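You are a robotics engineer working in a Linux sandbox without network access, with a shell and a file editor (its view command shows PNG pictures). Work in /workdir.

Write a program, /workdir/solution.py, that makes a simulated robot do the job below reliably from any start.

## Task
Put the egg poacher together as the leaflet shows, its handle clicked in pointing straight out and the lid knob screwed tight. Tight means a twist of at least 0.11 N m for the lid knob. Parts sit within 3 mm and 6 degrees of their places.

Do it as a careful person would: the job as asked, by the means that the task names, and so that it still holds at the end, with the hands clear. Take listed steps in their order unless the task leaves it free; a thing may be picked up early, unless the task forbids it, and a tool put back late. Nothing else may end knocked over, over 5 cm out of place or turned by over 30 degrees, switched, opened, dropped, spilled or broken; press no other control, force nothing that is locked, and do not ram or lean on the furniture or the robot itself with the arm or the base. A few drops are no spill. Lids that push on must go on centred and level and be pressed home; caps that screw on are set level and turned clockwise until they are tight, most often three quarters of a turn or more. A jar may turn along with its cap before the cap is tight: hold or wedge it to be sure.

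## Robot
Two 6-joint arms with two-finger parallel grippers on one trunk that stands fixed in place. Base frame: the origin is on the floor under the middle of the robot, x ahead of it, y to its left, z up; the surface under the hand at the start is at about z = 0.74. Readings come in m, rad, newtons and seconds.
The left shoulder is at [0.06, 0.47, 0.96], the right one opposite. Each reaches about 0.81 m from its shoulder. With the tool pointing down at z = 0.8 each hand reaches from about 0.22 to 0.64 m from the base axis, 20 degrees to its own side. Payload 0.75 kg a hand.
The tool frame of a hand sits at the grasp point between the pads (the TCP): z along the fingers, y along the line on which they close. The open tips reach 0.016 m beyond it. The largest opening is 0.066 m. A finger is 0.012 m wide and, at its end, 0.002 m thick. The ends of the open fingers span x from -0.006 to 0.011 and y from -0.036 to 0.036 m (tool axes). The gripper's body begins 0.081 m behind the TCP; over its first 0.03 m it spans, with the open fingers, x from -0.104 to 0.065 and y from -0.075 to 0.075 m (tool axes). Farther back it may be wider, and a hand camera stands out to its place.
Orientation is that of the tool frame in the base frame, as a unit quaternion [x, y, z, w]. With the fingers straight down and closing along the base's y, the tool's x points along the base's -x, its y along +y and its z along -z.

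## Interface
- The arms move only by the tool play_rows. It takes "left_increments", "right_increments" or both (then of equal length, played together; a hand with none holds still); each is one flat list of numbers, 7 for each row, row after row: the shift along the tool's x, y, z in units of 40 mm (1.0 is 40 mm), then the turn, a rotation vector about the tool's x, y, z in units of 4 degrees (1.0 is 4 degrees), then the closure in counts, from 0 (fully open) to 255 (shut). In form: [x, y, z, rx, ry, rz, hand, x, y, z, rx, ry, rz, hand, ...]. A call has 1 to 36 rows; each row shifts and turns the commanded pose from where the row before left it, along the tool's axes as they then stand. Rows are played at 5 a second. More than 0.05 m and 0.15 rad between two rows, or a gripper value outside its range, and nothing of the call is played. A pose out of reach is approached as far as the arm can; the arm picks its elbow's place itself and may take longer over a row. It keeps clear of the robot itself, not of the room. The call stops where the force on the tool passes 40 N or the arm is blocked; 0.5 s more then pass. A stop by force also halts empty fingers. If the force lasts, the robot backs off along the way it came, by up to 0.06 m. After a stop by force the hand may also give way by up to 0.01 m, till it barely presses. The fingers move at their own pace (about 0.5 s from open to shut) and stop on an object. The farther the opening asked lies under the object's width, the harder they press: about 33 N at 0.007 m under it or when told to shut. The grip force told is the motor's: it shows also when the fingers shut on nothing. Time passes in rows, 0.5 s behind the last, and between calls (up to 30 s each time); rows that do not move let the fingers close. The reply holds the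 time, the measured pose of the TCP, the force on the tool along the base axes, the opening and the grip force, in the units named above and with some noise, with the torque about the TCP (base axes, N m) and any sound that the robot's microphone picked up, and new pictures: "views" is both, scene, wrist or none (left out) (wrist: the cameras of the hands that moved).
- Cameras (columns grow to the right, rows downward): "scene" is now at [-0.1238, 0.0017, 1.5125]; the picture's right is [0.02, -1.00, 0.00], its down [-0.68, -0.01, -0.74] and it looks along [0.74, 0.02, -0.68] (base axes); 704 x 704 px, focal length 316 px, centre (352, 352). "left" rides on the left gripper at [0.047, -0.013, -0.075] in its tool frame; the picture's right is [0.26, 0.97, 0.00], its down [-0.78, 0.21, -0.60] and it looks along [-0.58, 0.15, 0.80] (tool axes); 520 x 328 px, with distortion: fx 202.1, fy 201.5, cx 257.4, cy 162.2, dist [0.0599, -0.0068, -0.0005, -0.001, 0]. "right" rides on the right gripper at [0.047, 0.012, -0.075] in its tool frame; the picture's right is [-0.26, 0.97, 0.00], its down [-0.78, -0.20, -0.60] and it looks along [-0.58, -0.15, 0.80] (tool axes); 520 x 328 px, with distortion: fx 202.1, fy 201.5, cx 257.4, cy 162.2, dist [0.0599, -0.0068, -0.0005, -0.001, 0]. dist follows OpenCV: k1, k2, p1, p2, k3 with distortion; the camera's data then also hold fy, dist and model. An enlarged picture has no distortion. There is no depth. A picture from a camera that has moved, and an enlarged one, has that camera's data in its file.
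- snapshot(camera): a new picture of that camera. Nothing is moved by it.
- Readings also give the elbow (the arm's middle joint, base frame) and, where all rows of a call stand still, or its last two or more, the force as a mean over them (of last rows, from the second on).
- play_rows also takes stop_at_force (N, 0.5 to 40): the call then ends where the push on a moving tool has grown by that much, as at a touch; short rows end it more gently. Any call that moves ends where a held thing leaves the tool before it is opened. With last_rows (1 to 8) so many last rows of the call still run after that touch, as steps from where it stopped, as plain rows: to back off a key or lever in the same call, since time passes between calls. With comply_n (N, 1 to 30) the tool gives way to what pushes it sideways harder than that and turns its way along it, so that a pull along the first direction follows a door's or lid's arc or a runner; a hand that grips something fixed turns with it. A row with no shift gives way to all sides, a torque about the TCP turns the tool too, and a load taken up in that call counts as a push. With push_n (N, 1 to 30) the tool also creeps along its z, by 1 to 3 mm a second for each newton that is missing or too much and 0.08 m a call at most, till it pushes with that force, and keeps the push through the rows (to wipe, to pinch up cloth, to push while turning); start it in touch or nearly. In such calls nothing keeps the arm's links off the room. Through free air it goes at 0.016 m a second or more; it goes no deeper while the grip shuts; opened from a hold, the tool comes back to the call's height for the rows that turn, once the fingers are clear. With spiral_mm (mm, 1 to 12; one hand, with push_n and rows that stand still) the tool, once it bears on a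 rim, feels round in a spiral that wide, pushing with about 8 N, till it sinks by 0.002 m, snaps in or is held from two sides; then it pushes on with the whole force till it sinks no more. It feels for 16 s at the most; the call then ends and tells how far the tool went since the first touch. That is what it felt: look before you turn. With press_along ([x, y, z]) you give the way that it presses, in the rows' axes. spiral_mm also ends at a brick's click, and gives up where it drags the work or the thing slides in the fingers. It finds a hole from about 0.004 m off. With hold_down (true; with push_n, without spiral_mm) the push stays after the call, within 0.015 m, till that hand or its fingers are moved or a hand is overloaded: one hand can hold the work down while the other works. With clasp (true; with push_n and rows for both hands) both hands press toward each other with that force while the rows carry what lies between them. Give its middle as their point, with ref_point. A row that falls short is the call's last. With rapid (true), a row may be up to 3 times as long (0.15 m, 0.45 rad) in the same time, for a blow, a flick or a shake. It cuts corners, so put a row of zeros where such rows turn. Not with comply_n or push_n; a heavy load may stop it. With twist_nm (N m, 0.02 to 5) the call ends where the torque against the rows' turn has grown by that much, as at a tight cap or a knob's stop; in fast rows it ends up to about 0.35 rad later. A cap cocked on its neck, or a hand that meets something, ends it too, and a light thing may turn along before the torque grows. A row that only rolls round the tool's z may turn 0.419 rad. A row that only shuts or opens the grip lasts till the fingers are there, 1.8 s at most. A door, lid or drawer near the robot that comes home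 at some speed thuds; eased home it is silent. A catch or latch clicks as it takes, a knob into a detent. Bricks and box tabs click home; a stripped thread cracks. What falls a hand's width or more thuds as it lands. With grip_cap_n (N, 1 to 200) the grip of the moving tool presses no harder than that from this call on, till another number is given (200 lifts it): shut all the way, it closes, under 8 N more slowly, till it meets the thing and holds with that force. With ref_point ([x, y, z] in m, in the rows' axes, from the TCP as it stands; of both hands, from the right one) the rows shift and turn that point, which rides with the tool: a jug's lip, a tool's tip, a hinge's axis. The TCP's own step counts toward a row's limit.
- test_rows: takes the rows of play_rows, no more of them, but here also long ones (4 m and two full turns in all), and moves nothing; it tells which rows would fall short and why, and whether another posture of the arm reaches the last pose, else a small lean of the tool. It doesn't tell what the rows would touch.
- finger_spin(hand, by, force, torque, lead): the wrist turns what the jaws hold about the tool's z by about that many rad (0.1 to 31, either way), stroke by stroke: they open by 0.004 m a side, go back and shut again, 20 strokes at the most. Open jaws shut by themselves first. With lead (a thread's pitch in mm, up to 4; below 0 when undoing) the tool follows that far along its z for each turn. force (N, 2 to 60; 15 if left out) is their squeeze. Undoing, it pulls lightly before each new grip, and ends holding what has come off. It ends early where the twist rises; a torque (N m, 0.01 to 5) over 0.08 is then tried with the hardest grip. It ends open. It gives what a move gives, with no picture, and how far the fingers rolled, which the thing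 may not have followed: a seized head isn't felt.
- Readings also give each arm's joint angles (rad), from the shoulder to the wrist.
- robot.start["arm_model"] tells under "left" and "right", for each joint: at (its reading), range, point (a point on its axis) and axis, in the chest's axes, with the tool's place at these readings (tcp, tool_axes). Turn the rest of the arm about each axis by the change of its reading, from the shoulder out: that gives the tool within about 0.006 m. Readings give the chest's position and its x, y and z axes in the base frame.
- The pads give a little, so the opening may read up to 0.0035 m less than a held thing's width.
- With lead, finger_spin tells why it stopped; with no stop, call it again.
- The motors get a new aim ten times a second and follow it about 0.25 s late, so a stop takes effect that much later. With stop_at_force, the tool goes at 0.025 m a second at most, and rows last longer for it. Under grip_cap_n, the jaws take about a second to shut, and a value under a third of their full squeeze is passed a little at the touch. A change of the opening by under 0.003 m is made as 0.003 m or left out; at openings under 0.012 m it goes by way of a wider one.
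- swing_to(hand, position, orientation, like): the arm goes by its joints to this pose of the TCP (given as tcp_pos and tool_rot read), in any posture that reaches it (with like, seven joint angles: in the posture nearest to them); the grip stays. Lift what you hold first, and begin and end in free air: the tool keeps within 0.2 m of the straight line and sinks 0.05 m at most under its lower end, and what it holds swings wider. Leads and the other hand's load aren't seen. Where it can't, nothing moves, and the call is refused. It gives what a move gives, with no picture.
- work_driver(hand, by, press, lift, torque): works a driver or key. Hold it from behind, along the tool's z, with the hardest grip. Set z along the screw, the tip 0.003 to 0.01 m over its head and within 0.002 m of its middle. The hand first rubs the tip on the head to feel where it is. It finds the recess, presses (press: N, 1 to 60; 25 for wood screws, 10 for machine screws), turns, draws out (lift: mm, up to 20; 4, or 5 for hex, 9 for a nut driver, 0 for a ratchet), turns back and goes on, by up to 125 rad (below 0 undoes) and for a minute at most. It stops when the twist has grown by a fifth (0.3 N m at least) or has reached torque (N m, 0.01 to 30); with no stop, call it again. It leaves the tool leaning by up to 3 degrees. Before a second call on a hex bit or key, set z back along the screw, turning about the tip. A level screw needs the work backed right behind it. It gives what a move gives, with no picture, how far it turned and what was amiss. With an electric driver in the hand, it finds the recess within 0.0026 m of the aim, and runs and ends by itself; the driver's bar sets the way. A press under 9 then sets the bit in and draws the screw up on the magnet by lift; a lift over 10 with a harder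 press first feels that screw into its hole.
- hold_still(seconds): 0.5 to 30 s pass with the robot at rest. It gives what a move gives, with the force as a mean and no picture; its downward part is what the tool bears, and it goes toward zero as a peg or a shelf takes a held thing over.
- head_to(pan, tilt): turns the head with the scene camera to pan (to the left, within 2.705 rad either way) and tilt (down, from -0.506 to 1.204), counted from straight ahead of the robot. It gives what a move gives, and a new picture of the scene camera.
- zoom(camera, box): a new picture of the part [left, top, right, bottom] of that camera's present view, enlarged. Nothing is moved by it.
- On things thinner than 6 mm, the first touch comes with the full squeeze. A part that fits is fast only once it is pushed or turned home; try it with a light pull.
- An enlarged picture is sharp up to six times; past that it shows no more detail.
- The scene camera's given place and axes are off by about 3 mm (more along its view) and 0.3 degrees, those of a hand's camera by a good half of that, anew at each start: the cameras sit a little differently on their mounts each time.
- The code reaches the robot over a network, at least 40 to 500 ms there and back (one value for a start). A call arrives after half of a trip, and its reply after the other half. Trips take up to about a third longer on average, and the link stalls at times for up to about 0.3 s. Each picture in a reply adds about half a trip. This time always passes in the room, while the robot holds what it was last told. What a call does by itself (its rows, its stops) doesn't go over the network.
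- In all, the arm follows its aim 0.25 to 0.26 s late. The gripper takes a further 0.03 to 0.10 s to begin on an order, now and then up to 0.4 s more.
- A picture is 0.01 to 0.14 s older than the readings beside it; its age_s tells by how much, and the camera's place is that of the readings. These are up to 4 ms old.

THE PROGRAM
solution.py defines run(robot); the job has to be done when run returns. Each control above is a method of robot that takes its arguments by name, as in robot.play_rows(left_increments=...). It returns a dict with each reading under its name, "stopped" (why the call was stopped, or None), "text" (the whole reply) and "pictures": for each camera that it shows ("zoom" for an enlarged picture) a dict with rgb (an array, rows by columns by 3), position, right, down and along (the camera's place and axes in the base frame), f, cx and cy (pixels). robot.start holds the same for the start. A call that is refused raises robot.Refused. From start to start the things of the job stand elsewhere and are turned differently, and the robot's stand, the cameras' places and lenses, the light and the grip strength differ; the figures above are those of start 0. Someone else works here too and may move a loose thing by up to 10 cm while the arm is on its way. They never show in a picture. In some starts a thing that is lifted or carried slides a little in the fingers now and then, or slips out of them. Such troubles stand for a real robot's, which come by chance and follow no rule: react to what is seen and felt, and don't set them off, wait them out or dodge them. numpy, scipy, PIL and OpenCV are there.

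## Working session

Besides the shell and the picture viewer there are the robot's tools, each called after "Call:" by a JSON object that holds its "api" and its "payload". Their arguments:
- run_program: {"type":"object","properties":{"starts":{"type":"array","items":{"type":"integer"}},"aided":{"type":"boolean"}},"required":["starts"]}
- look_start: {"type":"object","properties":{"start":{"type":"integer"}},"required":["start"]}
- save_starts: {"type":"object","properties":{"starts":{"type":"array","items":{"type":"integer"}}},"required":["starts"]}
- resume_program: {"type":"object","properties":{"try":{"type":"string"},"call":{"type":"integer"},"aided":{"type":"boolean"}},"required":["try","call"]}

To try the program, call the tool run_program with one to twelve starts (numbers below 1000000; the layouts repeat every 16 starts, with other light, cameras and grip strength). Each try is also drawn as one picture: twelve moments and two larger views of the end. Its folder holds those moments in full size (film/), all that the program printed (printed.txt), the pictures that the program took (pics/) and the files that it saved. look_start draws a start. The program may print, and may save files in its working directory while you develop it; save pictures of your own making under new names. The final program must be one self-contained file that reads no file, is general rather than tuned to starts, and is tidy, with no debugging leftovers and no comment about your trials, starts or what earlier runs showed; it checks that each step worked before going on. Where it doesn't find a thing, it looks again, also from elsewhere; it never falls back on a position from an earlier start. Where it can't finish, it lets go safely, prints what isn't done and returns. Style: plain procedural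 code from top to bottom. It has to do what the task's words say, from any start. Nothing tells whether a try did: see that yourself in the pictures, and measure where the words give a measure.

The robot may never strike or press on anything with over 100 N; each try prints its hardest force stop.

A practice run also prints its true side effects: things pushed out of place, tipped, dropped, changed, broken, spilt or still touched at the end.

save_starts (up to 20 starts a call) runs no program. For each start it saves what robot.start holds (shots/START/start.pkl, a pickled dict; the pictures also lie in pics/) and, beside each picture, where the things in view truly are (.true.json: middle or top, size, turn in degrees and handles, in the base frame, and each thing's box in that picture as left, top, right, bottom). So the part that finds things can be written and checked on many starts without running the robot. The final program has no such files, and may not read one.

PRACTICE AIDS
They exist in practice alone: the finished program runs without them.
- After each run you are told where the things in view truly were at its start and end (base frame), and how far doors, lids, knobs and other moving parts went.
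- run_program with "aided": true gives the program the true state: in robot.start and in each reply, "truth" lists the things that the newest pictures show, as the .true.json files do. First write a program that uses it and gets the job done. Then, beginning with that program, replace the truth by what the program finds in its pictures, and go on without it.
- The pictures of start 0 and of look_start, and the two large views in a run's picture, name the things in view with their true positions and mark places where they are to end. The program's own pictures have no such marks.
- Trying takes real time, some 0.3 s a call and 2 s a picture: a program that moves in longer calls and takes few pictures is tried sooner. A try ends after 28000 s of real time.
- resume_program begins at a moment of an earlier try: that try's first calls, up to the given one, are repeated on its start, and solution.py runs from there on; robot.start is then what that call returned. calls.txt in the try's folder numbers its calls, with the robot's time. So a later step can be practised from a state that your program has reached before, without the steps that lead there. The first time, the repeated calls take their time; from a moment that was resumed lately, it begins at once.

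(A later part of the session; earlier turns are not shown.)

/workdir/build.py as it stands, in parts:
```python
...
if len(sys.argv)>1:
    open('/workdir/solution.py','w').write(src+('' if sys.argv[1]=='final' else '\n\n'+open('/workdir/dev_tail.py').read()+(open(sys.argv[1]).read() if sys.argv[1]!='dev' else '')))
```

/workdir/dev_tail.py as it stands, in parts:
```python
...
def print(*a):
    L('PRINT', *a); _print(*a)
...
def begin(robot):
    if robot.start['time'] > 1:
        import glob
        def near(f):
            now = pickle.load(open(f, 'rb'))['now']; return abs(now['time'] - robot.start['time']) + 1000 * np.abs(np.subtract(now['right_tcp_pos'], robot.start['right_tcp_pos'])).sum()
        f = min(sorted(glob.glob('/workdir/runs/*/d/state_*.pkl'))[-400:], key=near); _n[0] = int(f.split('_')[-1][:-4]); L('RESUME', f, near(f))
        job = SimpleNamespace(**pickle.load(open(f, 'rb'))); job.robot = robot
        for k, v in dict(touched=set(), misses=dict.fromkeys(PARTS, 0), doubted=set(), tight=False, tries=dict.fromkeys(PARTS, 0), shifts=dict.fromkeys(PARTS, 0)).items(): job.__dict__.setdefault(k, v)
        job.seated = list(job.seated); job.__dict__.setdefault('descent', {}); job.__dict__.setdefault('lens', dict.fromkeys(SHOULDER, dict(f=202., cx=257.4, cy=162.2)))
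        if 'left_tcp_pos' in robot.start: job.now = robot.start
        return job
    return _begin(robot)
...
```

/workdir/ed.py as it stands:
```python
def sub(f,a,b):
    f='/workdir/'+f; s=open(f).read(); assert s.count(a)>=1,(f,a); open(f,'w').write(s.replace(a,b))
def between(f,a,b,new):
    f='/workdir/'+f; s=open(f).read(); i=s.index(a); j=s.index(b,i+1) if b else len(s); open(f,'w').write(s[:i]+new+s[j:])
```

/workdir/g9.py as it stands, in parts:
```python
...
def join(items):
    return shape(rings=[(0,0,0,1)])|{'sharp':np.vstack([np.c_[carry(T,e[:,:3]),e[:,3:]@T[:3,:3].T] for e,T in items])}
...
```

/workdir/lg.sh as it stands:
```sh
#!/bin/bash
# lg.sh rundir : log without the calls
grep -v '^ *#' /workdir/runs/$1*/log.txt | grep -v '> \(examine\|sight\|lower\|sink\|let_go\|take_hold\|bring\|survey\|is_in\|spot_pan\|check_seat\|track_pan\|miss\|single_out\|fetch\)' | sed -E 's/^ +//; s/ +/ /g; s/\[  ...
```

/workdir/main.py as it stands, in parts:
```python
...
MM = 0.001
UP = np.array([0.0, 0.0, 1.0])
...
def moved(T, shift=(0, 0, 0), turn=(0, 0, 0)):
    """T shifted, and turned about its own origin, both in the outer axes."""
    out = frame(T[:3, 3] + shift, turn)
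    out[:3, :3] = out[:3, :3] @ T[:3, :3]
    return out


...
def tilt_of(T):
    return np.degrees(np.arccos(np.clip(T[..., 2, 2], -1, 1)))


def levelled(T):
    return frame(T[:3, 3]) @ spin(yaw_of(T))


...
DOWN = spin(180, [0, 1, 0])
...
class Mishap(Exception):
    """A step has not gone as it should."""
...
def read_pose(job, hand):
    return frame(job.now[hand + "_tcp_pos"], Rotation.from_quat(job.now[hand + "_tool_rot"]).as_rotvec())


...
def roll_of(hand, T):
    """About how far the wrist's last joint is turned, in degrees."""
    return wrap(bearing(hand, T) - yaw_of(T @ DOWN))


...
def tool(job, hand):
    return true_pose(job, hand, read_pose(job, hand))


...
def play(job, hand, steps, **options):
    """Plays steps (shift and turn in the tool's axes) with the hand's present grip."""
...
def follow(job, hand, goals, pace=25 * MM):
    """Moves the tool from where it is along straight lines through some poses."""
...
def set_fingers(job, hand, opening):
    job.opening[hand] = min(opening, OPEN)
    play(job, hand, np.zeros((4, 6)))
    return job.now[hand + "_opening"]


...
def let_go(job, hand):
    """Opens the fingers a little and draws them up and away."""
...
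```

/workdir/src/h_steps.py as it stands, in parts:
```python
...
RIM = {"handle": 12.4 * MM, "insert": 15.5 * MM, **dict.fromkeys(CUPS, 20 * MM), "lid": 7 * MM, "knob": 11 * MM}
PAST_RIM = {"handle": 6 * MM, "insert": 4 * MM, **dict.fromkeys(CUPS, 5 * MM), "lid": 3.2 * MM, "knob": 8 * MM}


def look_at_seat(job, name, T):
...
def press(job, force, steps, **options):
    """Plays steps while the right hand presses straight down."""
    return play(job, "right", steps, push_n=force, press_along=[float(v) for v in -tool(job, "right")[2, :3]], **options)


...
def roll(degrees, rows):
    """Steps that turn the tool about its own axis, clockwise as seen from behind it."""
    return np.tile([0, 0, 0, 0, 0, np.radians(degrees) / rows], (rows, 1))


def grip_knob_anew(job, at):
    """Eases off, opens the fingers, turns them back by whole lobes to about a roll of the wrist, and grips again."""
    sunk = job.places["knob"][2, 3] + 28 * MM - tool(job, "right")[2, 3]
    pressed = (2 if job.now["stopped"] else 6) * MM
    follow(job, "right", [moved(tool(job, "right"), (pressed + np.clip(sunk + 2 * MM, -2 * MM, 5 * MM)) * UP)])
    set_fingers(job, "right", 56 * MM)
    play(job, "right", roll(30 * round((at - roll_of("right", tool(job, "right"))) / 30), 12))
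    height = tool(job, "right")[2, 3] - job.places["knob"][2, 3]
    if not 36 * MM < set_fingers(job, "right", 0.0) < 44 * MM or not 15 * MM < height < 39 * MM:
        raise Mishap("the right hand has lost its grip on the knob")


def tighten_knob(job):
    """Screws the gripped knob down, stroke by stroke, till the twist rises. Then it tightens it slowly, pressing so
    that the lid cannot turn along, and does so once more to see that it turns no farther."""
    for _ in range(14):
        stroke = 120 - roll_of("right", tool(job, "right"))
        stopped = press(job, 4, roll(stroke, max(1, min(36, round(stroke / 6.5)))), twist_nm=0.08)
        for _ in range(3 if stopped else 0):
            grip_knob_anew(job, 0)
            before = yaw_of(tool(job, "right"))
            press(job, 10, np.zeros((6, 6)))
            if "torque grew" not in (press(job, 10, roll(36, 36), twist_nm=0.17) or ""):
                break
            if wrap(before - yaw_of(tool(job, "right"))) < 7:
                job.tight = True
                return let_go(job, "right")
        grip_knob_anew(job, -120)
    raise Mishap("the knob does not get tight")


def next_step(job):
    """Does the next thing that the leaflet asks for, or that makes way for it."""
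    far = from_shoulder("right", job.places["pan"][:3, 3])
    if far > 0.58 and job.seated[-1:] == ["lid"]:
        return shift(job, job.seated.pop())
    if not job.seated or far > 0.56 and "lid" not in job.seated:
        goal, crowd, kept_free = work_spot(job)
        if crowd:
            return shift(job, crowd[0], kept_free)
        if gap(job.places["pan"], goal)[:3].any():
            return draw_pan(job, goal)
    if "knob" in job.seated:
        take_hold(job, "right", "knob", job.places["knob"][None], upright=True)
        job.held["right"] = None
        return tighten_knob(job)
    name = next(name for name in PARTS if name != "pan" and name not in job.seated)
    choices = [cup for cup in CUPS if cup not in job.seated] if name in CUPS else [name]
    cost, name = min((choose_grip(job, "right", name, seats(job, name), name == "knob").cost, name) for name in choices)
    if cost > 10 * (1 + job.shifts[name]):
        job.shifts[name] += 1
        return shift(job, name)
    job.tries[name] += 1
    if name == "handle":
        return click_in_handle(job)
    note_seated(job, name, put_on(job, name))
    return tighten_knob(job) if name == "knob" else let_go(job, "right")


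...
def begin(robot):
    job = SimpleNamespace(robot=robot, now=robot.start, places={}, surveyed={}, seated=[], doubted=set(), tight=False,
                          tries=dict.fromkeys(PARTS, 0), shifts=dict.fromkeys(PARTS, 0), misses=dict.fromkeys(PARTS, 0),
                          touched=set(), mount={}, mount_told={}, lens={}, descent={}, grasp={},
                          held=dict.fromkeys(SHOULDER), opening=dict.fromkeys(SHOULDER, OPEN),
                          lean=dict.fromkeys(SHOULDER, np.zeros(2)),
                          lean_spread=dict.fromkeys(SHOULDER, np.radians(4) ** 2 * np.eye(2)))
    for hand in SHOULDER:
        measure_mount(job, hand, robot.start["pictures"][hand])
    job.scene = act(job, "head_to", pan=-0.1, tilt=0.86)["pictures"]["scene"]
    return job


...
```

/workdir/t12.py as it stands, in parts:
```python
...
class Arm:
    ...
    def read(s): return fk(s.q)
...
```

```bash
cd /workdir; cat > p1.py <<'EOF'
from ed import *
sub('src/h_steps.py', '''    return play(job, "right", steps, push_n=force, press_along=[float(v) for v in -tool(job, "right")[2, :3]], **options)
''', '''    down = [float(v) for v in -read_pose(job, "right")[2, :3]]
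    return play(job, "right", steps, push_n=force, press_along=down, **options)
''')
between('src/h_steps.py', 'def grip_knob_anew', 'def next_step', '''def grip_knob_anew(job, at):
    """Eases off, opens the fingers, stands the hand upright, turns it back by whole lobes to about a roll of the
    wrist, and grips again."""
    sunk = job.places["knob"][2, 3] + 28 * MM - tool(job, "right")[2, 3]
    pressed = (2 if job.now["stopped"] else 6) * MM
    follow(job, "right", [moved(tool(job, "right"), (pressed + np.clip(sunk + 2 * MM, -2 * MM, 5 * MM)) * UP)])
    set_fingers(job, "right", 56 * MM)
    if tilt_of(tool(job, "right") @ DOWN) > 2:
        follow(job, "right", [levelled(tool(job, "right") @ DOWN) @ DOWN])
    play(job, "right", roll(30 * round((at - roll_of("right", tool(job, "right"))) / 30), 12))
    height = tool(job, "right")[2, 3] - job.places["knob"][2, 3]
    if not 36 * MM < set_fingers(job, "right", 0.0) < 44 * MM or not 15 * MM < height < 39 * MM:
        raise Mishap("the right hand has lost its grip on the knob")


def turn_knob(job, force, steps, torque):
    """Turns the gripped knob on while pressing on it. Tells how far it went, and whether the twist stopped it."""
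    before = roll_of("right", tool(job, "right"))
    stopped = press(job, force, steps, twist_nm=torque)
    turn = roll_of("right", tool(job, "right")) - before
    job.turned += turn
    return turn, "torque grew" in (stopped or "")


def tighten_knob(job):
    """Screws the gripped knob down, stroke by stroke, till the twist rises. Then it tightens it slowly, pressing so
    that the lid cannot turn along, till it turns no farther. That counts only at the end of the thread."""
    for count in range(12):
        if count or tilt_of(tool(job, "right") @ DOWN) > 2 or roll_of("right", tool(job, "right")) > 100:
            grip_knob_anew(job, -120)
        stroke = 120 - roll_of("right", tool(job, "right"))
        stopped = turn_knob(job, 4, roll(stroke, min(36, round(stroke / 6.5))), 0.08)[1]
        if stopped and job.turned < THREAD - 90:
            raise Mishap("the knob catches before it is down")
        for _ in range(3 if stopped else 0):
            grip_knob_anew(job, 0)
            press(job, 10, np.zeros((6, 6)))
            turn, stopped = turn_knob(job, 10, roll(36, 36), 0.17)
            if not stopped:
                break
            if turn < 3:
                job.tight = True
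                return let_go(job, "right")
    raise Mishap("the knob does not get tight")


''')
sub('src/h_steps.py', '''"lid": 3.2 * MM, "knob": 8 * MM}
''', '''"lid": 3.2 * MM, "knob": 8 * MM}
THREAD = 4 * 360
''')
sub('src/h_steps.py', '''touched=set(), mount={}''', '''turned=0.0, touched=set(), mount={}''')
sub('dev_tail.py', 'dict(touched=set(),', 'dict(turned=0., touched=set(),')
EOF
python3 p1.py; ./lg.sh 025_start9 150 | sed -n '/put_on insert/,/put_on cup/p' | head -90
```

```text
> put_on insert
single pan 0.70 [0.1 0.1 -0. -2.]
042_see_pan score 0.70 [461.6 -125.9 751.7] yaw -94.7 moved [6.8 -5.8 -5.7] [0. 0. -2.] lean [-0.5 -1.1]
single pan 0.68 [-0.1 -0. 0. -0.]
043_see_pan score 0.68 [464.3 -125.6 751.5] yaw -94.5 moved [2.8 0.3 -0.2] [0. 0. 0.1] lean [-0.4 -1.3]
044_see_insert score 0.83 [496.4 97.7 749.3] yaw -13.3 moved [9.2 -10.4 -9.2] [0. 0. 0.4] lean [-1.1 0.]
045_see_insert score 0.86 [496. 98.4 749.2] yaw -13.5 moved [-0.4 0.8 -0.1] [0. 0. -0.2] lean [-1.2 0.3]
short [-0.4 -1.5 -2.2]
046_load_insert score 0.83 grasp changed [-1.1 0. 0.7] [0.1 -2. 0.2]
047_spot_pan score 0.56 0.67 [-0.1 -0.2 0.]
048_load_insert score 0.85 grasp changed [0. -0. 0.] [-0. -0.1 -0.1]
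short [1.1 -1.8 -1.6]
049_load_insert score 0.86 grasp changed [-0.3 -0.2 0.2] [0.6 -1.6 -0.6]
short [0.6 -0.3 0.9]
050_load_insert score 0.83 grasp changed [-0.2 -0.2 0.2] [1. -0.5 -0.3]
off seat False [1.4 -0.3 15.4 -0.3 -2.1 0.5]
051_spot_pan score 0.53 0.70 [-0.2 -0.1 0.]
miss [4.3 1.1 0.] insert[0.462, -0.122, 0.823]y-96.0t2 pan[0.457, -0.136, 0.781]y-93.0t0
052_load_insert score 0.82 grasp changed [-0.8 0.1 0.8] [-0.6 -3.7 0.8]
short [0.4 -0.8 0.9]
053_load_insert score 0.83 grasp changed [-0.1 -0. -0.] [0.8 -0.7 0.2]
off seat False [-1.3 -1.6 14.5 0.1 -1.9 -0.3]
054_spot_pan score 0.54 0.67 [-1.6 -1.8 0.]
miss [3.4 3. 0.] insert[0.46, -0.123, 0.823]y-97.0t2 pan[0.455, -0.138, 0.781]y-94.0t0
055_load_insert score 0.82 grasp changed [-0.8 0.6 0.5] [-0.5 -4.1 1.1]
short [-0.9 0.2 -1.1]
056_load_insert score 0.84 grasp changed [-1.1 -0.3 0.7] [0.8 -5.3 0.4]
off seat False [-5.5 -1.9 10.5 4.1 -3.6 0.2]
057_spot_pan score 0.52 0.66 [-2.5 -3. 0.]
miss [2.1 2.9 0.] insert[0.456, -0.124, 0.819]y-96.0t6 pan[0.454, -0.139, 0.781]y-94.0t0
058_load_insert score 0.81 grasp changed [-1.5 0.1 0.6] [-0.4 -6.2 0.3]
short [0.7 -0.8 -1.1]
059_load_insert score 0.84 grasp changed [-1. 0. 0.4] [-0.1 -4.1 0.6]
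off seat False [-7.2 -3.2 9.2 3.8 -2. -0.6]
060_spot_pan score 0.58 0.71 [-3. -3.1 0.]
miss [1.1 2.1 0.] insert[0.455, -0.125, 0.817]y-97.0t5 pan[0.454, -0.139, 0.781]y-94.0t0
PRINT Mishap: the insert does not go into its seat
> clear_hands
061_load_insert score 0.81 grasp changed [-0.3 -0. 0.] [-0.1 -1.5 -0.2]
> set_down right [482. 100. 752.] yaw -15.0 ax [0. 0.]
062_load_insert score 0.83 grasp changed [0. -0. 0.] [0. -0. 0.]
short [-0.1 0.8 -0.6]
STATE 349 real 624s
single pan 0.67 [-0.8 -1.1 0. -0.1]
pan [448.6 -125.6 757.4] yaw -92.7 0.67 
063_sits_handle score 0.73 True [-0.1 -0.2 -0. -0.1 0.2 -0.1]
064_exam_insert score 0.91 [476.9 113.7 758.6] yaw -13.1 ax [0.1 -0.1] 0.91
> put_on insert
single pan 0.73 [-0.2 -0.1 0. -2.]
065_see_pan score 0.73 [457.3 -131.5 749.6] yaw -94.7 moved [8.7 -5.9 -7.8] [0. 0. -2.] lean [-0.4 -1.4]
single pan 0.69 [-0.2 -0.1 0. 2.]
066_see_pan score 0.69 [459.4 -131. 751.2] yaw -92.6 moved [2.2 0.5 1.7] [0. 0. 2.1] lean [-0.4 -1.6]
067_see_insert score 0.79 [486.4 103.4 749.3] yaw -12.6 moved [9.5 -10.4 -9.3] [0. 0. 0.5] lean [-1.1 -0.]
068_see_insert score 0.86 [485.7 104.3 749.3] yaw -12.8 moved [-0.7 1. 0.] [0. 0. -0.2] lean [-1.2 0.3]
short [-1.5 -0.1 -0.6]
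069_load_insert score 0.84 grasp changed [-0.7 -0.1 0.4] [0.2 -2.1 -0.]
070_spot_pan score 0.56 0.69 [0.4 -0. -0.]
071_load_insert score 0.86 grasp changed [0. 0. 0.1] [-0. -0.1 -0.]
short [-0.6 -0.7 -0.2]
072_load_insert score 0.84 grasp changed [-0. -0.2 0.1] [0.7 0.3 -0.1]
off seat False [1.1 0.5 16.9 -0.5 -1.2 0.2]
073_spot_pan score 0.53 0.69 [0.3 0.1 -0.]
miss [5.3 1.2 0.] insert[0.457, -0.127, 0.824]y-94.0t0 pan[0.451, -0.141, 0.781]y-93.0t0
074_load_insert score 0.85 grasp changed [-0.4 0. 0.2] [-0.4 -1.7 -0.5]
short [0.7 0.1 0.3]
075_load_insert score 0.88 grasp changed [0. -0.1 -0.] [0.4 0.4 0.1]
off seat True [-4.4 -2. 1.1 -0.5 -0.9 0.5]
STATE 420 real 746s
single pan 0.75 [-0.9 -0.4 0. 0.]
pan [448.5 -126. 757.4] yaw -92.9 0.75 
076_sits_insert score 0.88 True [-0.1 -0.4 -0. 0.1 0.1 -1.]
> put_on cup 3
```

```bash
cd /workdir; cat > st.py <<'EOF'
import sys,glob,re
import numpy as np
kind=sys.argv[1]
for d in sorted(sum([glob.glob(f'runs/{a}*') for a in sys.argv[2:]],[])):
    L=open(d+'/log.txt').read().split('\n'); on=False
    for l in L:
        s=re.sub(r' +',' ',l.strip()).replace('[ ','[').replace(' ]',']')
        if s.startswith('> put_on '+kind): on=True; out=[]; tl=None; picked=False; last=None
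        if not on: continue
        m=re.search(r'-> \[(.*?)\] yaw (\S+) ax \[(.*?)\] F\[(.*?)\]',s)
        if m: last=m
        if s.startswith('> spot_pan') and not picked: picked=True
        if s.startswith('> sink') and tl is None and picked:
            ax=np.radians(np.array(last.group(3).split(),float)); tl=np.degrees(np.arcsin(np.linalg.norm(np.sin(ax)))); out.append(f'tilt{tl:.0f}')
        if s.startswith('short') and picked: out.append('s'+s[6:])
        if s.startswith('off seat'): out.append('OFF'+s[9]+s[s.index('['):])
        if s.startswith('miss'): out.append('miss'+s[5:s.index(']')+1])
        if 'Mishap' in s: out.append(s[14:])
        if 'heard' in s: out.append('SNAP')
        if 'sits_'+kind in s: out.append('sits'+s[s.index('score')+5:]); on=False; print(d[5:],' '.join(out))
        if '> clear_hands' in s: on=False; print(d[5:],' '.join(out))
EOF
python3 st.py insert 024 025 | cut -c1-420
```

```text
024_start1 s[0.3 -0.9 -2.2] tilt34 OFFF[3. -0.9 8. -4.9 3.1 -1.9] OFFT[3. 1.6 -1.5 -4.4 2.5 -3.] sits 0.88 True [0. 0. -0. -0.1 0. -0.]
024_start10 s[-0.6 -0.6 -0.3] tilt17 OFFT[0.2 -1.5 0.8 0.8 0.3 1.] OFFT[0.2 -1.5 0.8 0.8 0.3 1.] sits 0.87 True [-1.8 0.4 -0. -0.2 0.2 -1.5]
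024_start4 s[1.1 -0.9 -1.] tilt33 OFFT[-1.2 0.5 -0.5 0.4 -0.2 -0.2] OFFT[-1.2 0.5 -0.5 0.4 -0.2 -0.2] sits 0.88 True [-0. -0. -0. 0.1 -0.1 0.1]
024_start5 s[-0.2 -0.2 -0.1] tilt19 OFFT[-1.4 0.4 -0.3 0.2 -0.3 0.1] OFFT[-1.4 0.4 -0.3 0.2 -0.3 0.1] sits 0.88 True [-0. 0.1 -0.1 -0.5 -0.1 -0.3]
024_start6 s[-0.8 0. 0.5] tilt31 OFFT[0.8 2.5 0.4 1.2 0.2 0.6] OFFT[0.8 2.5 0.4 1.2 0.2 0.6] sits 0.87 True [-1. -0.6 -0.1 -0.1 -0. 2.3]
024_start8 s[0.3 0.8 0.6] tilt35 OFFT[0.7 -1.1 0.3 0.9 -0.1 -0.3] OFFT[0.7 -1.1 0.3 0.9 -0.1 -0.3] sits 0.87 True [-1. -0.7 -0. -0.3 0.1 1.5]
024_start9 s[-0.2 0.6 0.9] tilt43 OFFF[2.4 2.6 17.3 0.6 -1.4 0.1] OFFF[3.2 3. 12.8 8.6 -6.7 0.3] miss[4.7 6.6 0.] s[-0.3 0. -0.1] OFFF[-0.5 -3.2 16.4 0.1 -0.5 0.3] OFFF[-1.7 -6.2 9.4 4.9 -4.2 0.7] miss[-2.9 1.1 0.] s[0.4 -0.4 -1.6] OFFF[1.7 -7.3 16.9 0.2 -0.3 0.6] OFFF[4. -17.5 17.1 -0.2 0.2 -1.6] miss[9. -10. 0.] s[0.1 -0. 0.9] OFFF[-4.6 -7.6 17. 0.1 -0.1 -0.1] OFFF[0.4 -1.4 15.5 7.9 -4.4 -1.] miss[0.1 0.7 0.] s[0.7
024_start9 s[0. -1.3 0.6] tilt12 OFFT[-0.1 -0.7 1.2 0.1 -0.2 -0.2] OFFT[-0.1 -0.7 1.2 0.1 -0.2 -0.2] sits 0.88 True [0. -0.1 -0. 0.1 0.1 0.1]
025_start0 the insert is not where it was
025_start0 s[0.4 0.2 1.1] tilt45 OFFF[0.3 0.3 16.5 -2.4 1.6 -0.5] miss[-4.5 -6.3 0.] s[0.9 0.1 0.2] OFFF[5.7 7.6 8.5 1.4 -2. 0.1] miss[1.9 1.2 0.] s[-0.1 0.2 -0.2] OFFF[3.9 8.1 10.7 1. -2.3 0.6] miss[1.7 2.4 0.] s[0.3 -0.1 -1.1] OFFF[2.9 6.9 11. -0.2 -2.1 0.7] miss[0.9 0.6 0.] s[0.4 -0.6 0.5] OFFF[2. 7.2 13.8 -1.1 -0.8 0.5] miss[1.5 1.9 0.] the insert does not go into its seat
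025_start0 s[-1.3 -0. -0.1] tilt26 OFFT[-0.6 1. -0.1 -1. 0.2 -0.8] sits 0.89 True [-1.1 -0.7 0. 0.3 0.1 0.6]
025_start11 s[0.2 -1.1 0.1] tilt33 OFFT[-0.1 0.6 1. -0.7 0.6 0.2] sits 0.88 True [-0.9 -0.9 -0. 0.1 -0.1 1.8]
025_start12 s[0.4 -0.4 0.9] tilt20 OFFT[-1.6 0.3 -1.1 0.8 -0.6 3.1] sits 0.84 True [0.9 0.1 -0. 0.2 -0.1 1.7]
025_start13 s[-0.4 0.4 0.] tilt32 OFFT[-0.3 -0.4 0.6 -0.6 0.6 0.6] sits 0.88 True [-1.5 -0.1 -0. -0.1 0. 2.]
025_start14 s[-0.1 -0.3 0.8] tilt21 OFFF[2.8 0.2 14.7 -0.2 -1. 0.5] miss[3.7 -0.8 0.] s[-0.6 0.4 -0.1] OFFT[-2.5 1.6 0. -0. 0.3 0.7] sits 0.87 True [-0.3 0.9 -0. 0.3 -0. 0.7]
025_start15 s[0. -0. 0.3] tilt27 OFFT[-0.4 -0.7 -0.4 -0.3 -0.2 -0.2] sits 0.83 True [-0.2 -1. -0. -0.1 0.2 -0.]
025_start2 s[1. -1.4 -0.9] s[-0.3 1. -1.5] tilt33 OFFT[-0.6 0.2 0.5 -0.7 -0.1 0.2] sits 0.88 True [-1.6 0.1 0. 0. -0.1 -2.5]
025_start3 s[0.3 -0.1 -0.5] tilt20 OFFT[-0.6 -0.5 0.1 -0.6 0.1 -0.1] sits 0.87 True [-1.7 -0.6 -0. -0.1 0.2 -0.]
025_start7 s[0.9 1.3 0.6] s[-0.2 -1. -1.3] tilt38 OFFF[0.2 -0. 12.6 0.6 1.5 -0.2] miss[-0.6 3.1 0.] s[-0.4 0.4 0.3] OFFT[0.2 -4. -2.2 -0. 0.9 0.] sits 0.87 True [-1. -0.7 -0.1 -0.2 -0.1 1.4]
025_start9 s[1.1 -1.8 -1.6] s[0.6 -0.3 0.9] tilt42 OFFF[1.4 -0.3 15.4 -0.3 -2.1 0.5] miss[4.3 1.1 0.] s[0.4 -0.8 0.9] OFFF[-1.3 -1.6 14.5 0.1 -1.9 -0.3] miss[3.4 3. 0.] s[-0.9 0.2 -1.1] OFFF[-5.5 -1.9 10.5 4.1 -3.6 0.2] miss[2.1 2.9 0.] s[0.7 -0.8 -1.1] OFFF[-7.2 -3.2 9.2 3.8 -2. -0.6] miss[1.1 2.1 0.] the insert does not go into its seat
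025_start9 s[-0.6 -0.7 -0.2] tilt43 OFFF[1.1 0.5 16.9 -0.5 -1.2 0.2] miss[5.3 1.2 0.] s[0.7 0.1 0.3] OFFT[-4.4 -2. 1.1 -0.5 -0.9 0.5] sits 0.88 True [-0.1 -0.4 -0. 0.1 0.1 -1.]
```

```bash
cd /workdir; python3 st.py lid 024 025 | cut -c1-330; python3 st.py handle 025 | cut -c1-520
```

```text
024_start1 s[-0.4 0.5 0.3] tilt2 OFFT[-0.3 0.6 0.7 0.1 -0.2 0.] sits 0.74 True [0.1 -0.1 -0.1 -0.1 -0.1 -0.]
024_start10 the pan has been moved
024_start10 s[0.3 0. 0.5] tilt5 OFFT[0.6 -1.9 -0.3 0.3 0.6 0.8] sits 0.80 True [-0. -0.2 -0. -0.3 0.1 -0.2]
024_start4 s[0.4 0.7 -1.3] tilt17 OFFT[0.8 0.9 3.1 0.2 -0.2 0.1] sits 0.77 True [0.1 0. -0.1 -0. -0.2 0.3]
024_start5 the right hand was stopped: stopped in row 7 (right hand): the force on the tool passed its limit at 40 N (the readings are from after the stop); the commanded pose is now the measured one
024_start5 s[0.3 0.7 -0.5] tilt13 OFFT[-0.3 0.1 -0.3 0.1 -0.1 -0.] sits 0.73 True [-0.1 -0.1 -0.1 -0.4 -0.2 0.2]
024_start6 s[-0.6 -0.9 -0.1] tilt9 OFFT[1. 0.9 0.5 0.2 0. 0.4] sits 0.75 True [0.2 -0. -0.1 -0.1 -0.2 -0.]
024_start8 the right hand was stopped: stopped in row 3 (right hand): the force on the tool passed its limit at 40 N (the readings are from after the stop); the commanded pose is now the measured one
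024_start8 s[-0.8 0.4 -1.4] tilt12 OFFT[0.2 1. 1.1 -0. -0.4 0.] sits 0.73 True [0. -0.1 -0.1 -0.4 -0.1 -0.3]
024_start9 s[-0.1 -0. 0.8] tilt3 OFFT[5.5 -0.8 2.4 1.4 -4.2 0.4] the pan is not to be seen
024_start9 the pan has been moved
024_start9 the pan has been moved
024_start9 the pan has been moved
024_start9 the pan has been moved
024_start9 the pan has been moved
024_start9 the pan has been moved
025_start0 s[-0.6 0. -1.] tilt22 OFFT[2.7 -0.1 2.3 1.1 -0.7 -0.] sits 0.78 True [-0.4 0.2 0. 0.2 -0. -0.3]
025_start11 s[-0.9 1.5 1.] s[-1.3 -1.1 -2.6] s[-0.4 0.1 0.2] tilt10 OFFT[-0.1 0.2 1.6 0.1 0.4 0.9] sits 0.78 True [-0.6 -1.2 -0.1 0.1 -0.2 0.1]
025_start12 s[-0.8 -1. 0.5] tilt17 OFFF[2.5 4. 3.2 0.6 -3.6 1.9] miss[7.8 0.1 0.] s[0.1 -0.3 0.] OFFT[-6. 3.1 1.1 0.2 0.3 1.1] sits 0.69 True [0.2 0.3 -0.1 0.2 -0.3 0.4]
025_start13 s[0.1 -0.3 -0.1] tilt3 OFFT[-0.7 1.4 1.5 0.1 0.3 0.1] sits 0.72 True [-0.2 -0.6 -0.1 -0.1 -0.2 -0.5]
025_start14 s[0.1 0.3 0.7] tilt5 OFFT[-0.6 1.3 2.1 0.1 -0. 0.1] sits 0.75 True [0. -0.9 -0.1 0.2 -0.2 -0.3]
025_start15 s[-0.1 0. -0.] tilt3 OFFT[-0.1 0.6 0.6 -0. 0.3 0.1] sits 0.76 True [0.9 -1.2 -0.1 -0.3 0.1 -0.]
025_start2 s[-0.1 0.7 -0.8] tilt2 OFFT[0. -0. 1.5 0.1 0.2 0.1] sits 0.74 True [-0.5 -0.5 -0. -0. -0.2 -0.6]
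025_start3 the right hand was stopped: stopped in row 2 (right hand): the force on the tool passed its limit at 40 N (the readings are from after the stop); the commanded pose is now the measured one
025_start3 s[0.2 0. -0.6] tilt9 OFFT[0.6 -0.2 -0.3 -0. -0.2 0.1] sits 0.74 True [-0.6 -0.4 -0. -0.2 0. 0.7]
025_start7 s[-1.3 -0.9 1.1] s[-0.6 -1.7 -0.2] s[-0. -0.1 1.2] tilt2 OFFT[0.6 0.3 -0.2 0.1 -0.1 0.5] sits 0.72 True [0.6 -1.2 -0.1 -0.2 -0.2 0.]
025_start9 s[0.6 0.2 -0.8] tilt3 OFFT[1.6 0.1 0.6 0.4 0.2 -0.1] sits 0.72 True [0.7 1. -0.1 0.1 -0.1 0.2]
025_start0 the right hand does not get down to the handle
025_start0 s[3.2 -2.5 16.2] s[2.2 -0.4 16.9] s[3.2 -0.5 16.6] tilt58 OFFF[3.3 -0.2 32.6 0.6 -0.5 -0.4] OFFF[2.8 24.7 25.9 26.9 -0.1 0.4] miss[6. 20. 0.] s[1.5 0.1 8.7] OFFF[-1.5 4.9 25.2 0.7 -0.3 -0.2] OFFF[-0.3 19.8 22. 19.6 -1.3 -2.5] miss[3.3 5.3 0.] s[-0.8 0.6 -1.6] OFFF[-4.2 15.3 14.3 0.4 0.2 0.3] OFFF[-6.6 4.9 14.3 2.9 -0.6 0.2] miss[-7.1 -11.9 0.] the handle does not go into its seat
025_start0 s[-0.5 0.4 0.9] tilt8 OFFT[-0. 1.4 1. 0.6 -0.3 0.6] OFFT[-0. 1.4 1. 0.6 -0.3 0.6] SNAP sits 0.82 True [-0. 0.3 -0. 0.7 0.1 0.5]
025_start11 s[0.6 -0.5 -0.7] tilt14 OFFF[0.5 -0.7 15.7 0.1 0.4 0.1] OFFT[3.6 0.9 4.1 0.2 -0.1 -0.3] SNAP sits 0.79 True [0.1 0.6 -0. 0.5 0.1 0.2]
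025_start12 s[1.6 0.2 7.3] s[1.5 0.9 7.2] s[1.6 0.3 7.] tilt20 OFFF[2. 0.8 23.2 0.6 -0.1 -0.1] OFFF[0.8 -8.3 23.3 1.6 -0.4 0.4] miss[7.1 -12.9 0.] s[1.2 -1. 4.5] OFFF[-5. 3.8 14.1 0.1 -1. 0.6] OFFF[-3.4 4. 11.2 -0.8 -0.8 0.8] miss[-3.6 1.1 0.] s[1. 0.5 7.] OFFF[2.1 4.1 23.4 0.8 -0.3 -0.2] OFFF[2.6 14.5 23.2 1.6 0. -0.4] miss[5.7 -1.5 0.] the handle does not go into its seat
025_start12 s[0. 0.5 0.] tilt30 OFFF[-1.3 -0.2 10.9 -5.4 -0.5 1.3] OFFF[2.2 9.2 7.2 -0.7 -0.2 0.2] miss[0.6 1.4 0.] s[-0.1 -0.7 -0.9] OFFF[-0.5 7.9 12.9 0.4 0.5 0.1] OFFT[-0.1 7.5 5.8 -0. -0. 0.4] SNAP sits 0.82 True [0.9 0.6 -0. 1.4 -0.1 -0.3]
025_start13 s[-2.4 -0.9 -1.1] s[-0.1 0. -0.3] tilt3 OFFF[-0.3 -0.1 14.7 -0. 0.4 0.4] OFFT[2.6 0.5 4.2 -0.4 0.3 -0.2] SNAP sits 0.77 True [0.8 0.6 -0. 0.9 0.2 -0.1]
025_start14 s[-0.9 -0.6 -0.2] tilt2 OFFF[-1.4 -0.7 13.8 -0.1 0. 0.1] OFFT[-2.2 -1. 3.2 -0.5 0.1 0.1] SNAP sits 0.77 True [0.1 0.3 -0. 0.6 0.2 0.3]
025_start15 s[0.2 0.4 1.3] tilt2 OFFF[0.5 0.5 17.7 0.1 -0.4 -0.1] OFFT[-2.8 -2. 5.5 0.1 -0.8 0.] SNAP sits 0.76 True [0.3 0.4 0. 0.6 -0.2 0.4]
025_start2 s[-0.3 -1.1 -2.1] tilt3 OFFT[0.7 0.4 3. 0.2 0.1 -0.1] OFFT[0.7 0.4 3. 0.2 0.1 -0.1] SNAP sits 0.77 True [0.4 -0.6 -0. -0.3 -0.7 -0.5]
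025_start3 s[0.6 1.2 0.7] tilt2 OFFT[0.3 -0.7 4. 0.4 0.2 -0.1] OFFT[0.3 -0.7 4. 0.4 0.2 -0.1] SNAP sits 0.77 True [0.4 0.4 -0. 0.7 0.2 0.1]
025_start7 s[0.2 -0.2 0.3] tilt1 OFFT[-1. 0.9 2.7 0.6 -0.2 0.1] OFFT[-1. 0.9 2.7 0.6 -0.2 0.1] SNAP sits 0.76 True [-0.1 0.4 -0. 0.6 -0. 0.6]
025_start9 s[-0.5 -0.5 -1.8] tilt1 OFFT[-1.1 1.1 2.9 0.2 -0.1 -0.] OFFT[-1.1 1.1 2.9 0.2 -0.1 -0.] SNAP sits 0.73 True [-0. -0.2 -0. 0.3 -0.2 0.3]
```

```bash
cd /workdir; ./lg.sh 025_start0 170 | sed -n '/click_in_handle/,/put_on insert/p' | grep -v "^single" | head -70
```

```text
> click_in_handle
> put_on handle
015_see_pan score 0.64 [524.3 -243.2 751.2] yaw -90.7 moved [5.4 -8.9 -0.5] [0. 0. -0.2] lean [2.7 -1.8]
016_see_pan score 0.63 [523.1 -243. 753.4] yaw -90.2 moved [-1.2 0.2 2.3] [0. 0. 0.4] lean [2.7 -1.6]
017_see_handle score 0.87 [423.2 -318.2 758.6] yaw -89.6 moved [-1.9 -3. 6.5] [0. 0. 0.4] lean [2.7 -1.6]
018_see_handle score 0.78 [422.9 -318.4 760.3] yaw -88.9 moved [-0.3 -0.2 1.7] [0. 0. 0.6] lean [2.7 -1.6]
short [3.6 0.6 20.5]
019_see_handle score 0.72 [422.7 -318.5 760.5] yaw -88.7 moved [-0.2 -0.1 0.2] [0. 0. 0.2] lean [2.7 -1.6]
short [3. 1.2 18.5]
020_see_handle score 0.67 [422.5 -318.3 760.2] yaw -88.5 moved [-0.3 0.2 -0.3] [0. 0. 0.2] lean [2.7 -1.6]
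short [2.8 0.6 18.6]
PRINT Mishap: the right hand does not get down to the handle
> clear_hands
STATE 76 real 161s
021_exam_pan score 0.71 [524.7 -231.3 751.6] yaw -88.7 0.71
022_exam_handle score 0.81 [425.6 -315.6 751.3] yaw -90.1 ax [-0.4 0.] 0.81
> click_in_handle
> put_on handle
023_see_pan score 0.63 [532.7 -242.9 752.2] yaw -89.7 moved [8.1 -11.6 0.6] [0. 0. -1.] lean [2.7 -1.3]
024_see_pan score 0.63 [532.9 -243. 753.] yaw -89.9 moved [0.2 -0.1 0.9] [0. 0. -0.2] lean [2.6 -1.2]
025_see_handle score 0.86 [425.5 -326.9 759.6] yaw -90.7 moved [-0.1 -11.3 8.3] [0. 0. -0.6] lean [2.6 -1.2]
026_see_handle score 0.56 [424.8 -329.9 762.8] yaw -90.8 moved [-0.7 -3. 3.3] [0. 0. -0.2] lean [2.6 -1.2]
short [-1.6 0.2 -0.4]
027_load_handle score 0.63 grasp changed [9.5 1.2 -8.4] [-0.2 27.5 -0.4]
028_spot_pan score 0.72 0.72 [0.1 -0. -0.]
029_load_handle score 0.61 grasp changed [-0.3 0.1 -0.] [-0.2 -0.4 0.2]
short [3.2 -2.5 16.2]
030_load_handle score 0.61 grasp changed [-0.2 0.1 0.] [-0.1 -0.3 0.3]
short [2.2 -0.4 16.9]
031_load_handle score 0.60 grasp changed [0. 0. -0.] [-0. 0. 0.1]
short [3.2 -0.5 16.6]
032_load_handle score 0.63 grasp changed [0. 0. -0.] [0. 0.2 -0.1]
off seat False [3.3 -0.2 32.6 0.6 -0.5 -0.4]
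033_load_handle score 0.65 grasp changed [-10.5 -0.7 12.] [0. -27.8 -0.]
off seat False [2.8 24.7 25.9 26.9 -0.1 0.4]
034_spot_pan score 0.67 0.68 [0. -0.1 0.]
miss [6. 20. 0.] handle[0.538, -0.396, 0.788]y-87.0t25 pan[0.531, -0.253, 0.781]y-89.0t0
035_load_handle score 0.69 grasp changed [0.4 0.1 -1.] [0. -0.3 -0.1]
short [1.5 0.1 8.7]
036_load_handle score 0.64 grasp changed [0.2 0. -0.3] [0. -0.1 0.]
off seat False [-1.5 4.9 25.2 0.7 -0.3 -0.2]
037_load_handle score 0.72 grasp changed [-10.5 -0.1 0.5] [-0. -19.5 -0.3]
off seat False [-0.3 19.8 22. 19.6 -1.3 -2.5]
038_spot_pan score 0.69 0.69 [1. 11. 0.]
miss [3.3 5.3 0.] handle[0.53, -0.405, 0.789]y-91.0t18 pan[0.532, -0.242, 0.781]y-88.0t0
039_load_handle score 0.76 grasp changed [0.9 -0.2 1.3] [-0.2 2.4 0.6]
short [-0.8 0.6 -1.6]
040_load_handle score 0.71 grasp changed [-0.2 0. 0.2] [-0.1 -0.1 0.]
off seat False [-4.2 15.3 14.3 0.4 0.2 0.3]
041_load_handle score 0.67 grasp changed [-1. -0. -0.2] [-0. -1.9 0.2]
off seat False [-6.6 4.9 14.3 2.9 -0.6 0.2]
042_spot_pan score 0.65 0.66 [1.7 13. -0.]
miss [-7.1 -11.9 0.] handle[0.527, -0.423, 0.801]y-89.0t3 pan[0.533, -0.24, 0.781]y-87.0t0
PRINT Mishap: the handle does not go into its seat
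> clear_hands
043_load_handle score 0.72 grasp changed [0.1 0.1 -0.2] [-0. -0. 0.1]
> set_down right [448.3 -53.6 752.] yaw 15.0 ax [0. 0.]
044_load_handle score 0.68 grasp changed [-0. 0.1 -0.3] [0.2 -0.7 -0.5]
short [-0.7 -1.2 -6.4]
STATE 190 real 404s
045_exam_pan score 0.72 [526. -218.3 751.8] yaw -86.8 0.72
046_exam_handle score 0.47 [731.9 -547. 751.6] yaw -91.6 ax [87.2 -2.4] 0.47
047_exam_handle score 0.34 [615.5 -261.7 805.8] yaw 115.9 ax [0.1 -1.4] 0.34
048_exam_handle score 0.85 [446. -53.1 751.] yaw 15.8 ax [5.4 1.2] 0.85
> draw_pan [514. -250.3 751.8] yaw -86.8 ax [0. 0.]
049_see_pan score 0.73 [532.3 -222.4 754.] yaw -87.5 moved [6.4 -4.1 2.1] [0. 0. -0.7] lean [2.6 -1.2]
050_see_pan score 0.69 [532.3 -221.9 754.8] yaw -87.4 moved [-0. 0.5 0.8] [0. 0. 0.] lean [2.5 -1.2]
short [0.3 0.6 0.9]
STATE 216 real 450s
051_exam_pan score 0.70 [502.1 -242.9 751.9] yaw -86.1 0.70
```

```bash
cd /workdir; ./lg.sh 025_start12 170 | sed -n '1,/put_on insert/p' | grep -v "^single" | head -70
```

```text
STATE 1 real 2s
001_exam_pan score 0.63 [595.3 -72.8 755.8] yaw -88.9 0.63
002_exam_insert score 0.88 [638.6 253.5 761.] yaw 127.4 ax [-0.3 -0.2] 0.88
003_exam_lid score 0.81 [679.8 -487.9 755.7] yaw 0.2 ax [4.2 -3.5] 0.81
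004_exam_handle score 0.83 [439. -324.3 752.2] yaw -90.4 ax [-0.8 0.5] 0.83
005_exam_cup1 score 0.88 [331.6 201.9 745.7] yaw -152.8 ax [-0.3 -0.3] 0.88
006_exam_cup2 score 0.90 [349.6 32.5 745.4] yaw -173.2 ax [-0.4 -0.1] 0.90
007_exam_cup3 score 0.85 [441.8 155.3 755.4] yaw 23.2 ax [-0.5 -0.2] 0.85
008_exam_cup4 score 0.86 [335.7 -74.6 744.7] yaw 16.9 ax [-0.4 -0.1] 0.86
009_exam_knob score 0.76 [458.2 -181.4 755.] yaw 0.8 ax [-2.1 -0.] 0.76
> shift knob 
010_see_knob score 0.69 [452.3 -195.2 750.7] yaw 33.5 moved [-5.9 -13.7 -4.4] [0. 0. 32.7] lean [0. 0.]
011_see_knob score 0.74 [451.9 -194.4 749.8] yaw 63.7 moved [-0.4 0.7 -0.9] [0. 0. 30.2] lean [0. 0.]
012_see_knob score 0.75 [451.7 -194.5 749.3] yaw 63.9 moved [-0.3 -0.1 -0.5] [0. 0. 0.2] lean [0. 0.]
013_see_knob score 0.55 [451.8 -192.2 750.6] yaw 64.8 moved [0.2 2.3 1.3] [0. 0. 0.9] lean [0. 0.]
short [-1.9 -0.5 0.6]
014_load_knob score 0.56 grasp changed [-2.9 -0.1 -0.7] [0.1 3.8 0.1]
> set_down right [330. -180. 740.] yaw 60.0 ax [0. 0.]
015_load_knob score 0.56 grasp changed [0.1 -0. -0.2] [0.1 0. 0.]
short [-0.7 -0.1 0.9]
STATE 52 real 101s
016_exam_pan score 0.64 [594.6 -73. 756.5] yaw -88.9 0.64
017_exam_knob score 0.74 [333.6 -172.6 743.1] yaw 25.2 ax [-1.8 1.1] 0.73
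> draw_pan [482.6 -201. 756.5] yaw -88.9 ax [0. 0.]
018_see_pan score 0.64 [593.6 -75. 759.9] yaw -88.0 moved [-1. -2. 3.4] [0. 0. 0.9] lean [-4.9 0.9]
019_see_pan score 0.65 [593.2 -72.5 763.7] yaw -87.7 moved [-0.3 2.4 3.8] [0. 0. 0.3] lean [-6.1 0.4]
short [-1. 0.2 0.]
STATE 78 real 149s
020_exam_pan score 0.62 [530.9 -128.3 759.6] yaw -85.5 0.62
021_exam_pan score 0.38 [517.2 -132.6 751.8] yaw -75.2 0.38
022_exam_pan score 0.28 [731.5 -316.1 739.2] yaw 62.4 0.29
> draw_pan [478.9 -200.3 759.6] yaw -85.5 ax [0. 0.]
023_see_pan score 0.68 [531.9 -133.7 758.1] yaw -83.0 moved [1. -5.5 -1.5] [0. 0. 2.5] lean [-6.1 0.6]
024_see_pan score 0.69 [528.7 -132.9 760.] yaw -82.8 moved [-3.2 0.9 2.] [0. 0. 0.2] lean [-6.2 0.5]
short [0.5 -0.1 -0.]
STATE 103 real 208s
025_exam_pan score 0.66 [483.8 -202.4 758.6] yaw -88.5 0.66
> click_in_handle
> put_on handle
026_see_pan score 0.45 [485.6 -220.4 750.5] yaw -87.7 moved [1.8 -18. -8.1] [0. 0. 0.8] lean [-6.5 0.3]
027_see_pan score 0.46 [484.2 -204. 740.7] yaw -88.3 moved [-1.4 16.4 -9.8] [0. 0. -0.7] lean [-6.5 0.4]
028_see_handle score 0.85 [422.3 -321. 756.5] yaw -84.5 moved [-16.7 3.3 4.3] [0. 0. 5.9] lean [-6.5 0.4]
029_see_handle score 0.73 [423.3 -320.4 756.9] yaw -84.0 moved [1. 0.7 0.5] [0. 0. 0.5] lean [-6.5 0.4]
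short [-0.4 0.8 -0.4]
030_load_handle score 0.66 grasp changed [-2.8 0.9 -1.7] [0. -0.1 0.6]
031_spot_pan score 0.67 0.67 [0.1 0.1 0.]
032_load_handle score 0.77 grasp changed [-0.1 -0.1 0.4] [-0.1 0.2 0.2]
short [1.6 0.2 7.3]
033_load_handle score 0.74 grasp changed [-0.3 -0.1 0.3] [-0.1 -0.3 0.]
short [1.5 0.9 7.2]
034_load_handle score 0.75 grasp changed [-0. -0. 0.1] [-0.1 -0. 0.1]
short [1.6 0.3 7.]
035_load_handle score 0.74 grasp changed [-0.2 -0.1 0.2] [-0. -0.1 -0.1]
off seat False [2. 0.8 23.2 0.6 -0.1 -0.1]
036_load_handle score 0.75 grasp changed [-0.2 -0.1 -0.2] [0. -0.7 0.]
off seat False [0.8 -8.3 23.3 1.6 -0.4 0.4]
037_spot_pan score 0.65 0.64 [0.2 3. 0.]
miss [7.1 -12.9 0.] handle[0.487, -0.398, 0.801]y-93.0t3 pan[0.482, -0.215, 0.781]y-89.0t0
038_load_handle score 0.76 grasp changed [0.1 0. -0.2] [0. -0.1 -0.]
short [1.2 -1. 4.5]
039_load_handle score 0.72 grasp changed [-0.1 -0.1 0.4] [0.1 0.1 -0.1]
off seat False [-5. 3.8 14.1 0.1 -1. 0.6]
040_load_handle score 0.66 grasp changed [0.3 0.1 -0.3] [0.1 1.1 -0.4]
off seat False [-3.4 4. 11.2 -0.8 -0.8 0.8]
041_spot_pan score 0.59 0.60 [3. 3. 0.]
miss [-3.6 1.1 0.] handle[0.484, -0.386, 0.792]y-93.0t0 pan[0.485, -0.215, 0.781]y-89.0t0
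042_load_handle score 0.75 grasp changed [-0. 0.1 -0.2] [0.1 -0.2 -0.3]
short [1. 0.5 7.]
043_load_handle score 0.76 grasp changed [-0.3 -0.2 0.2] [0.1 -0.3 0.]
off seat False [2.1 4.1 23.4 0.8 -0.3 -0.2]
```

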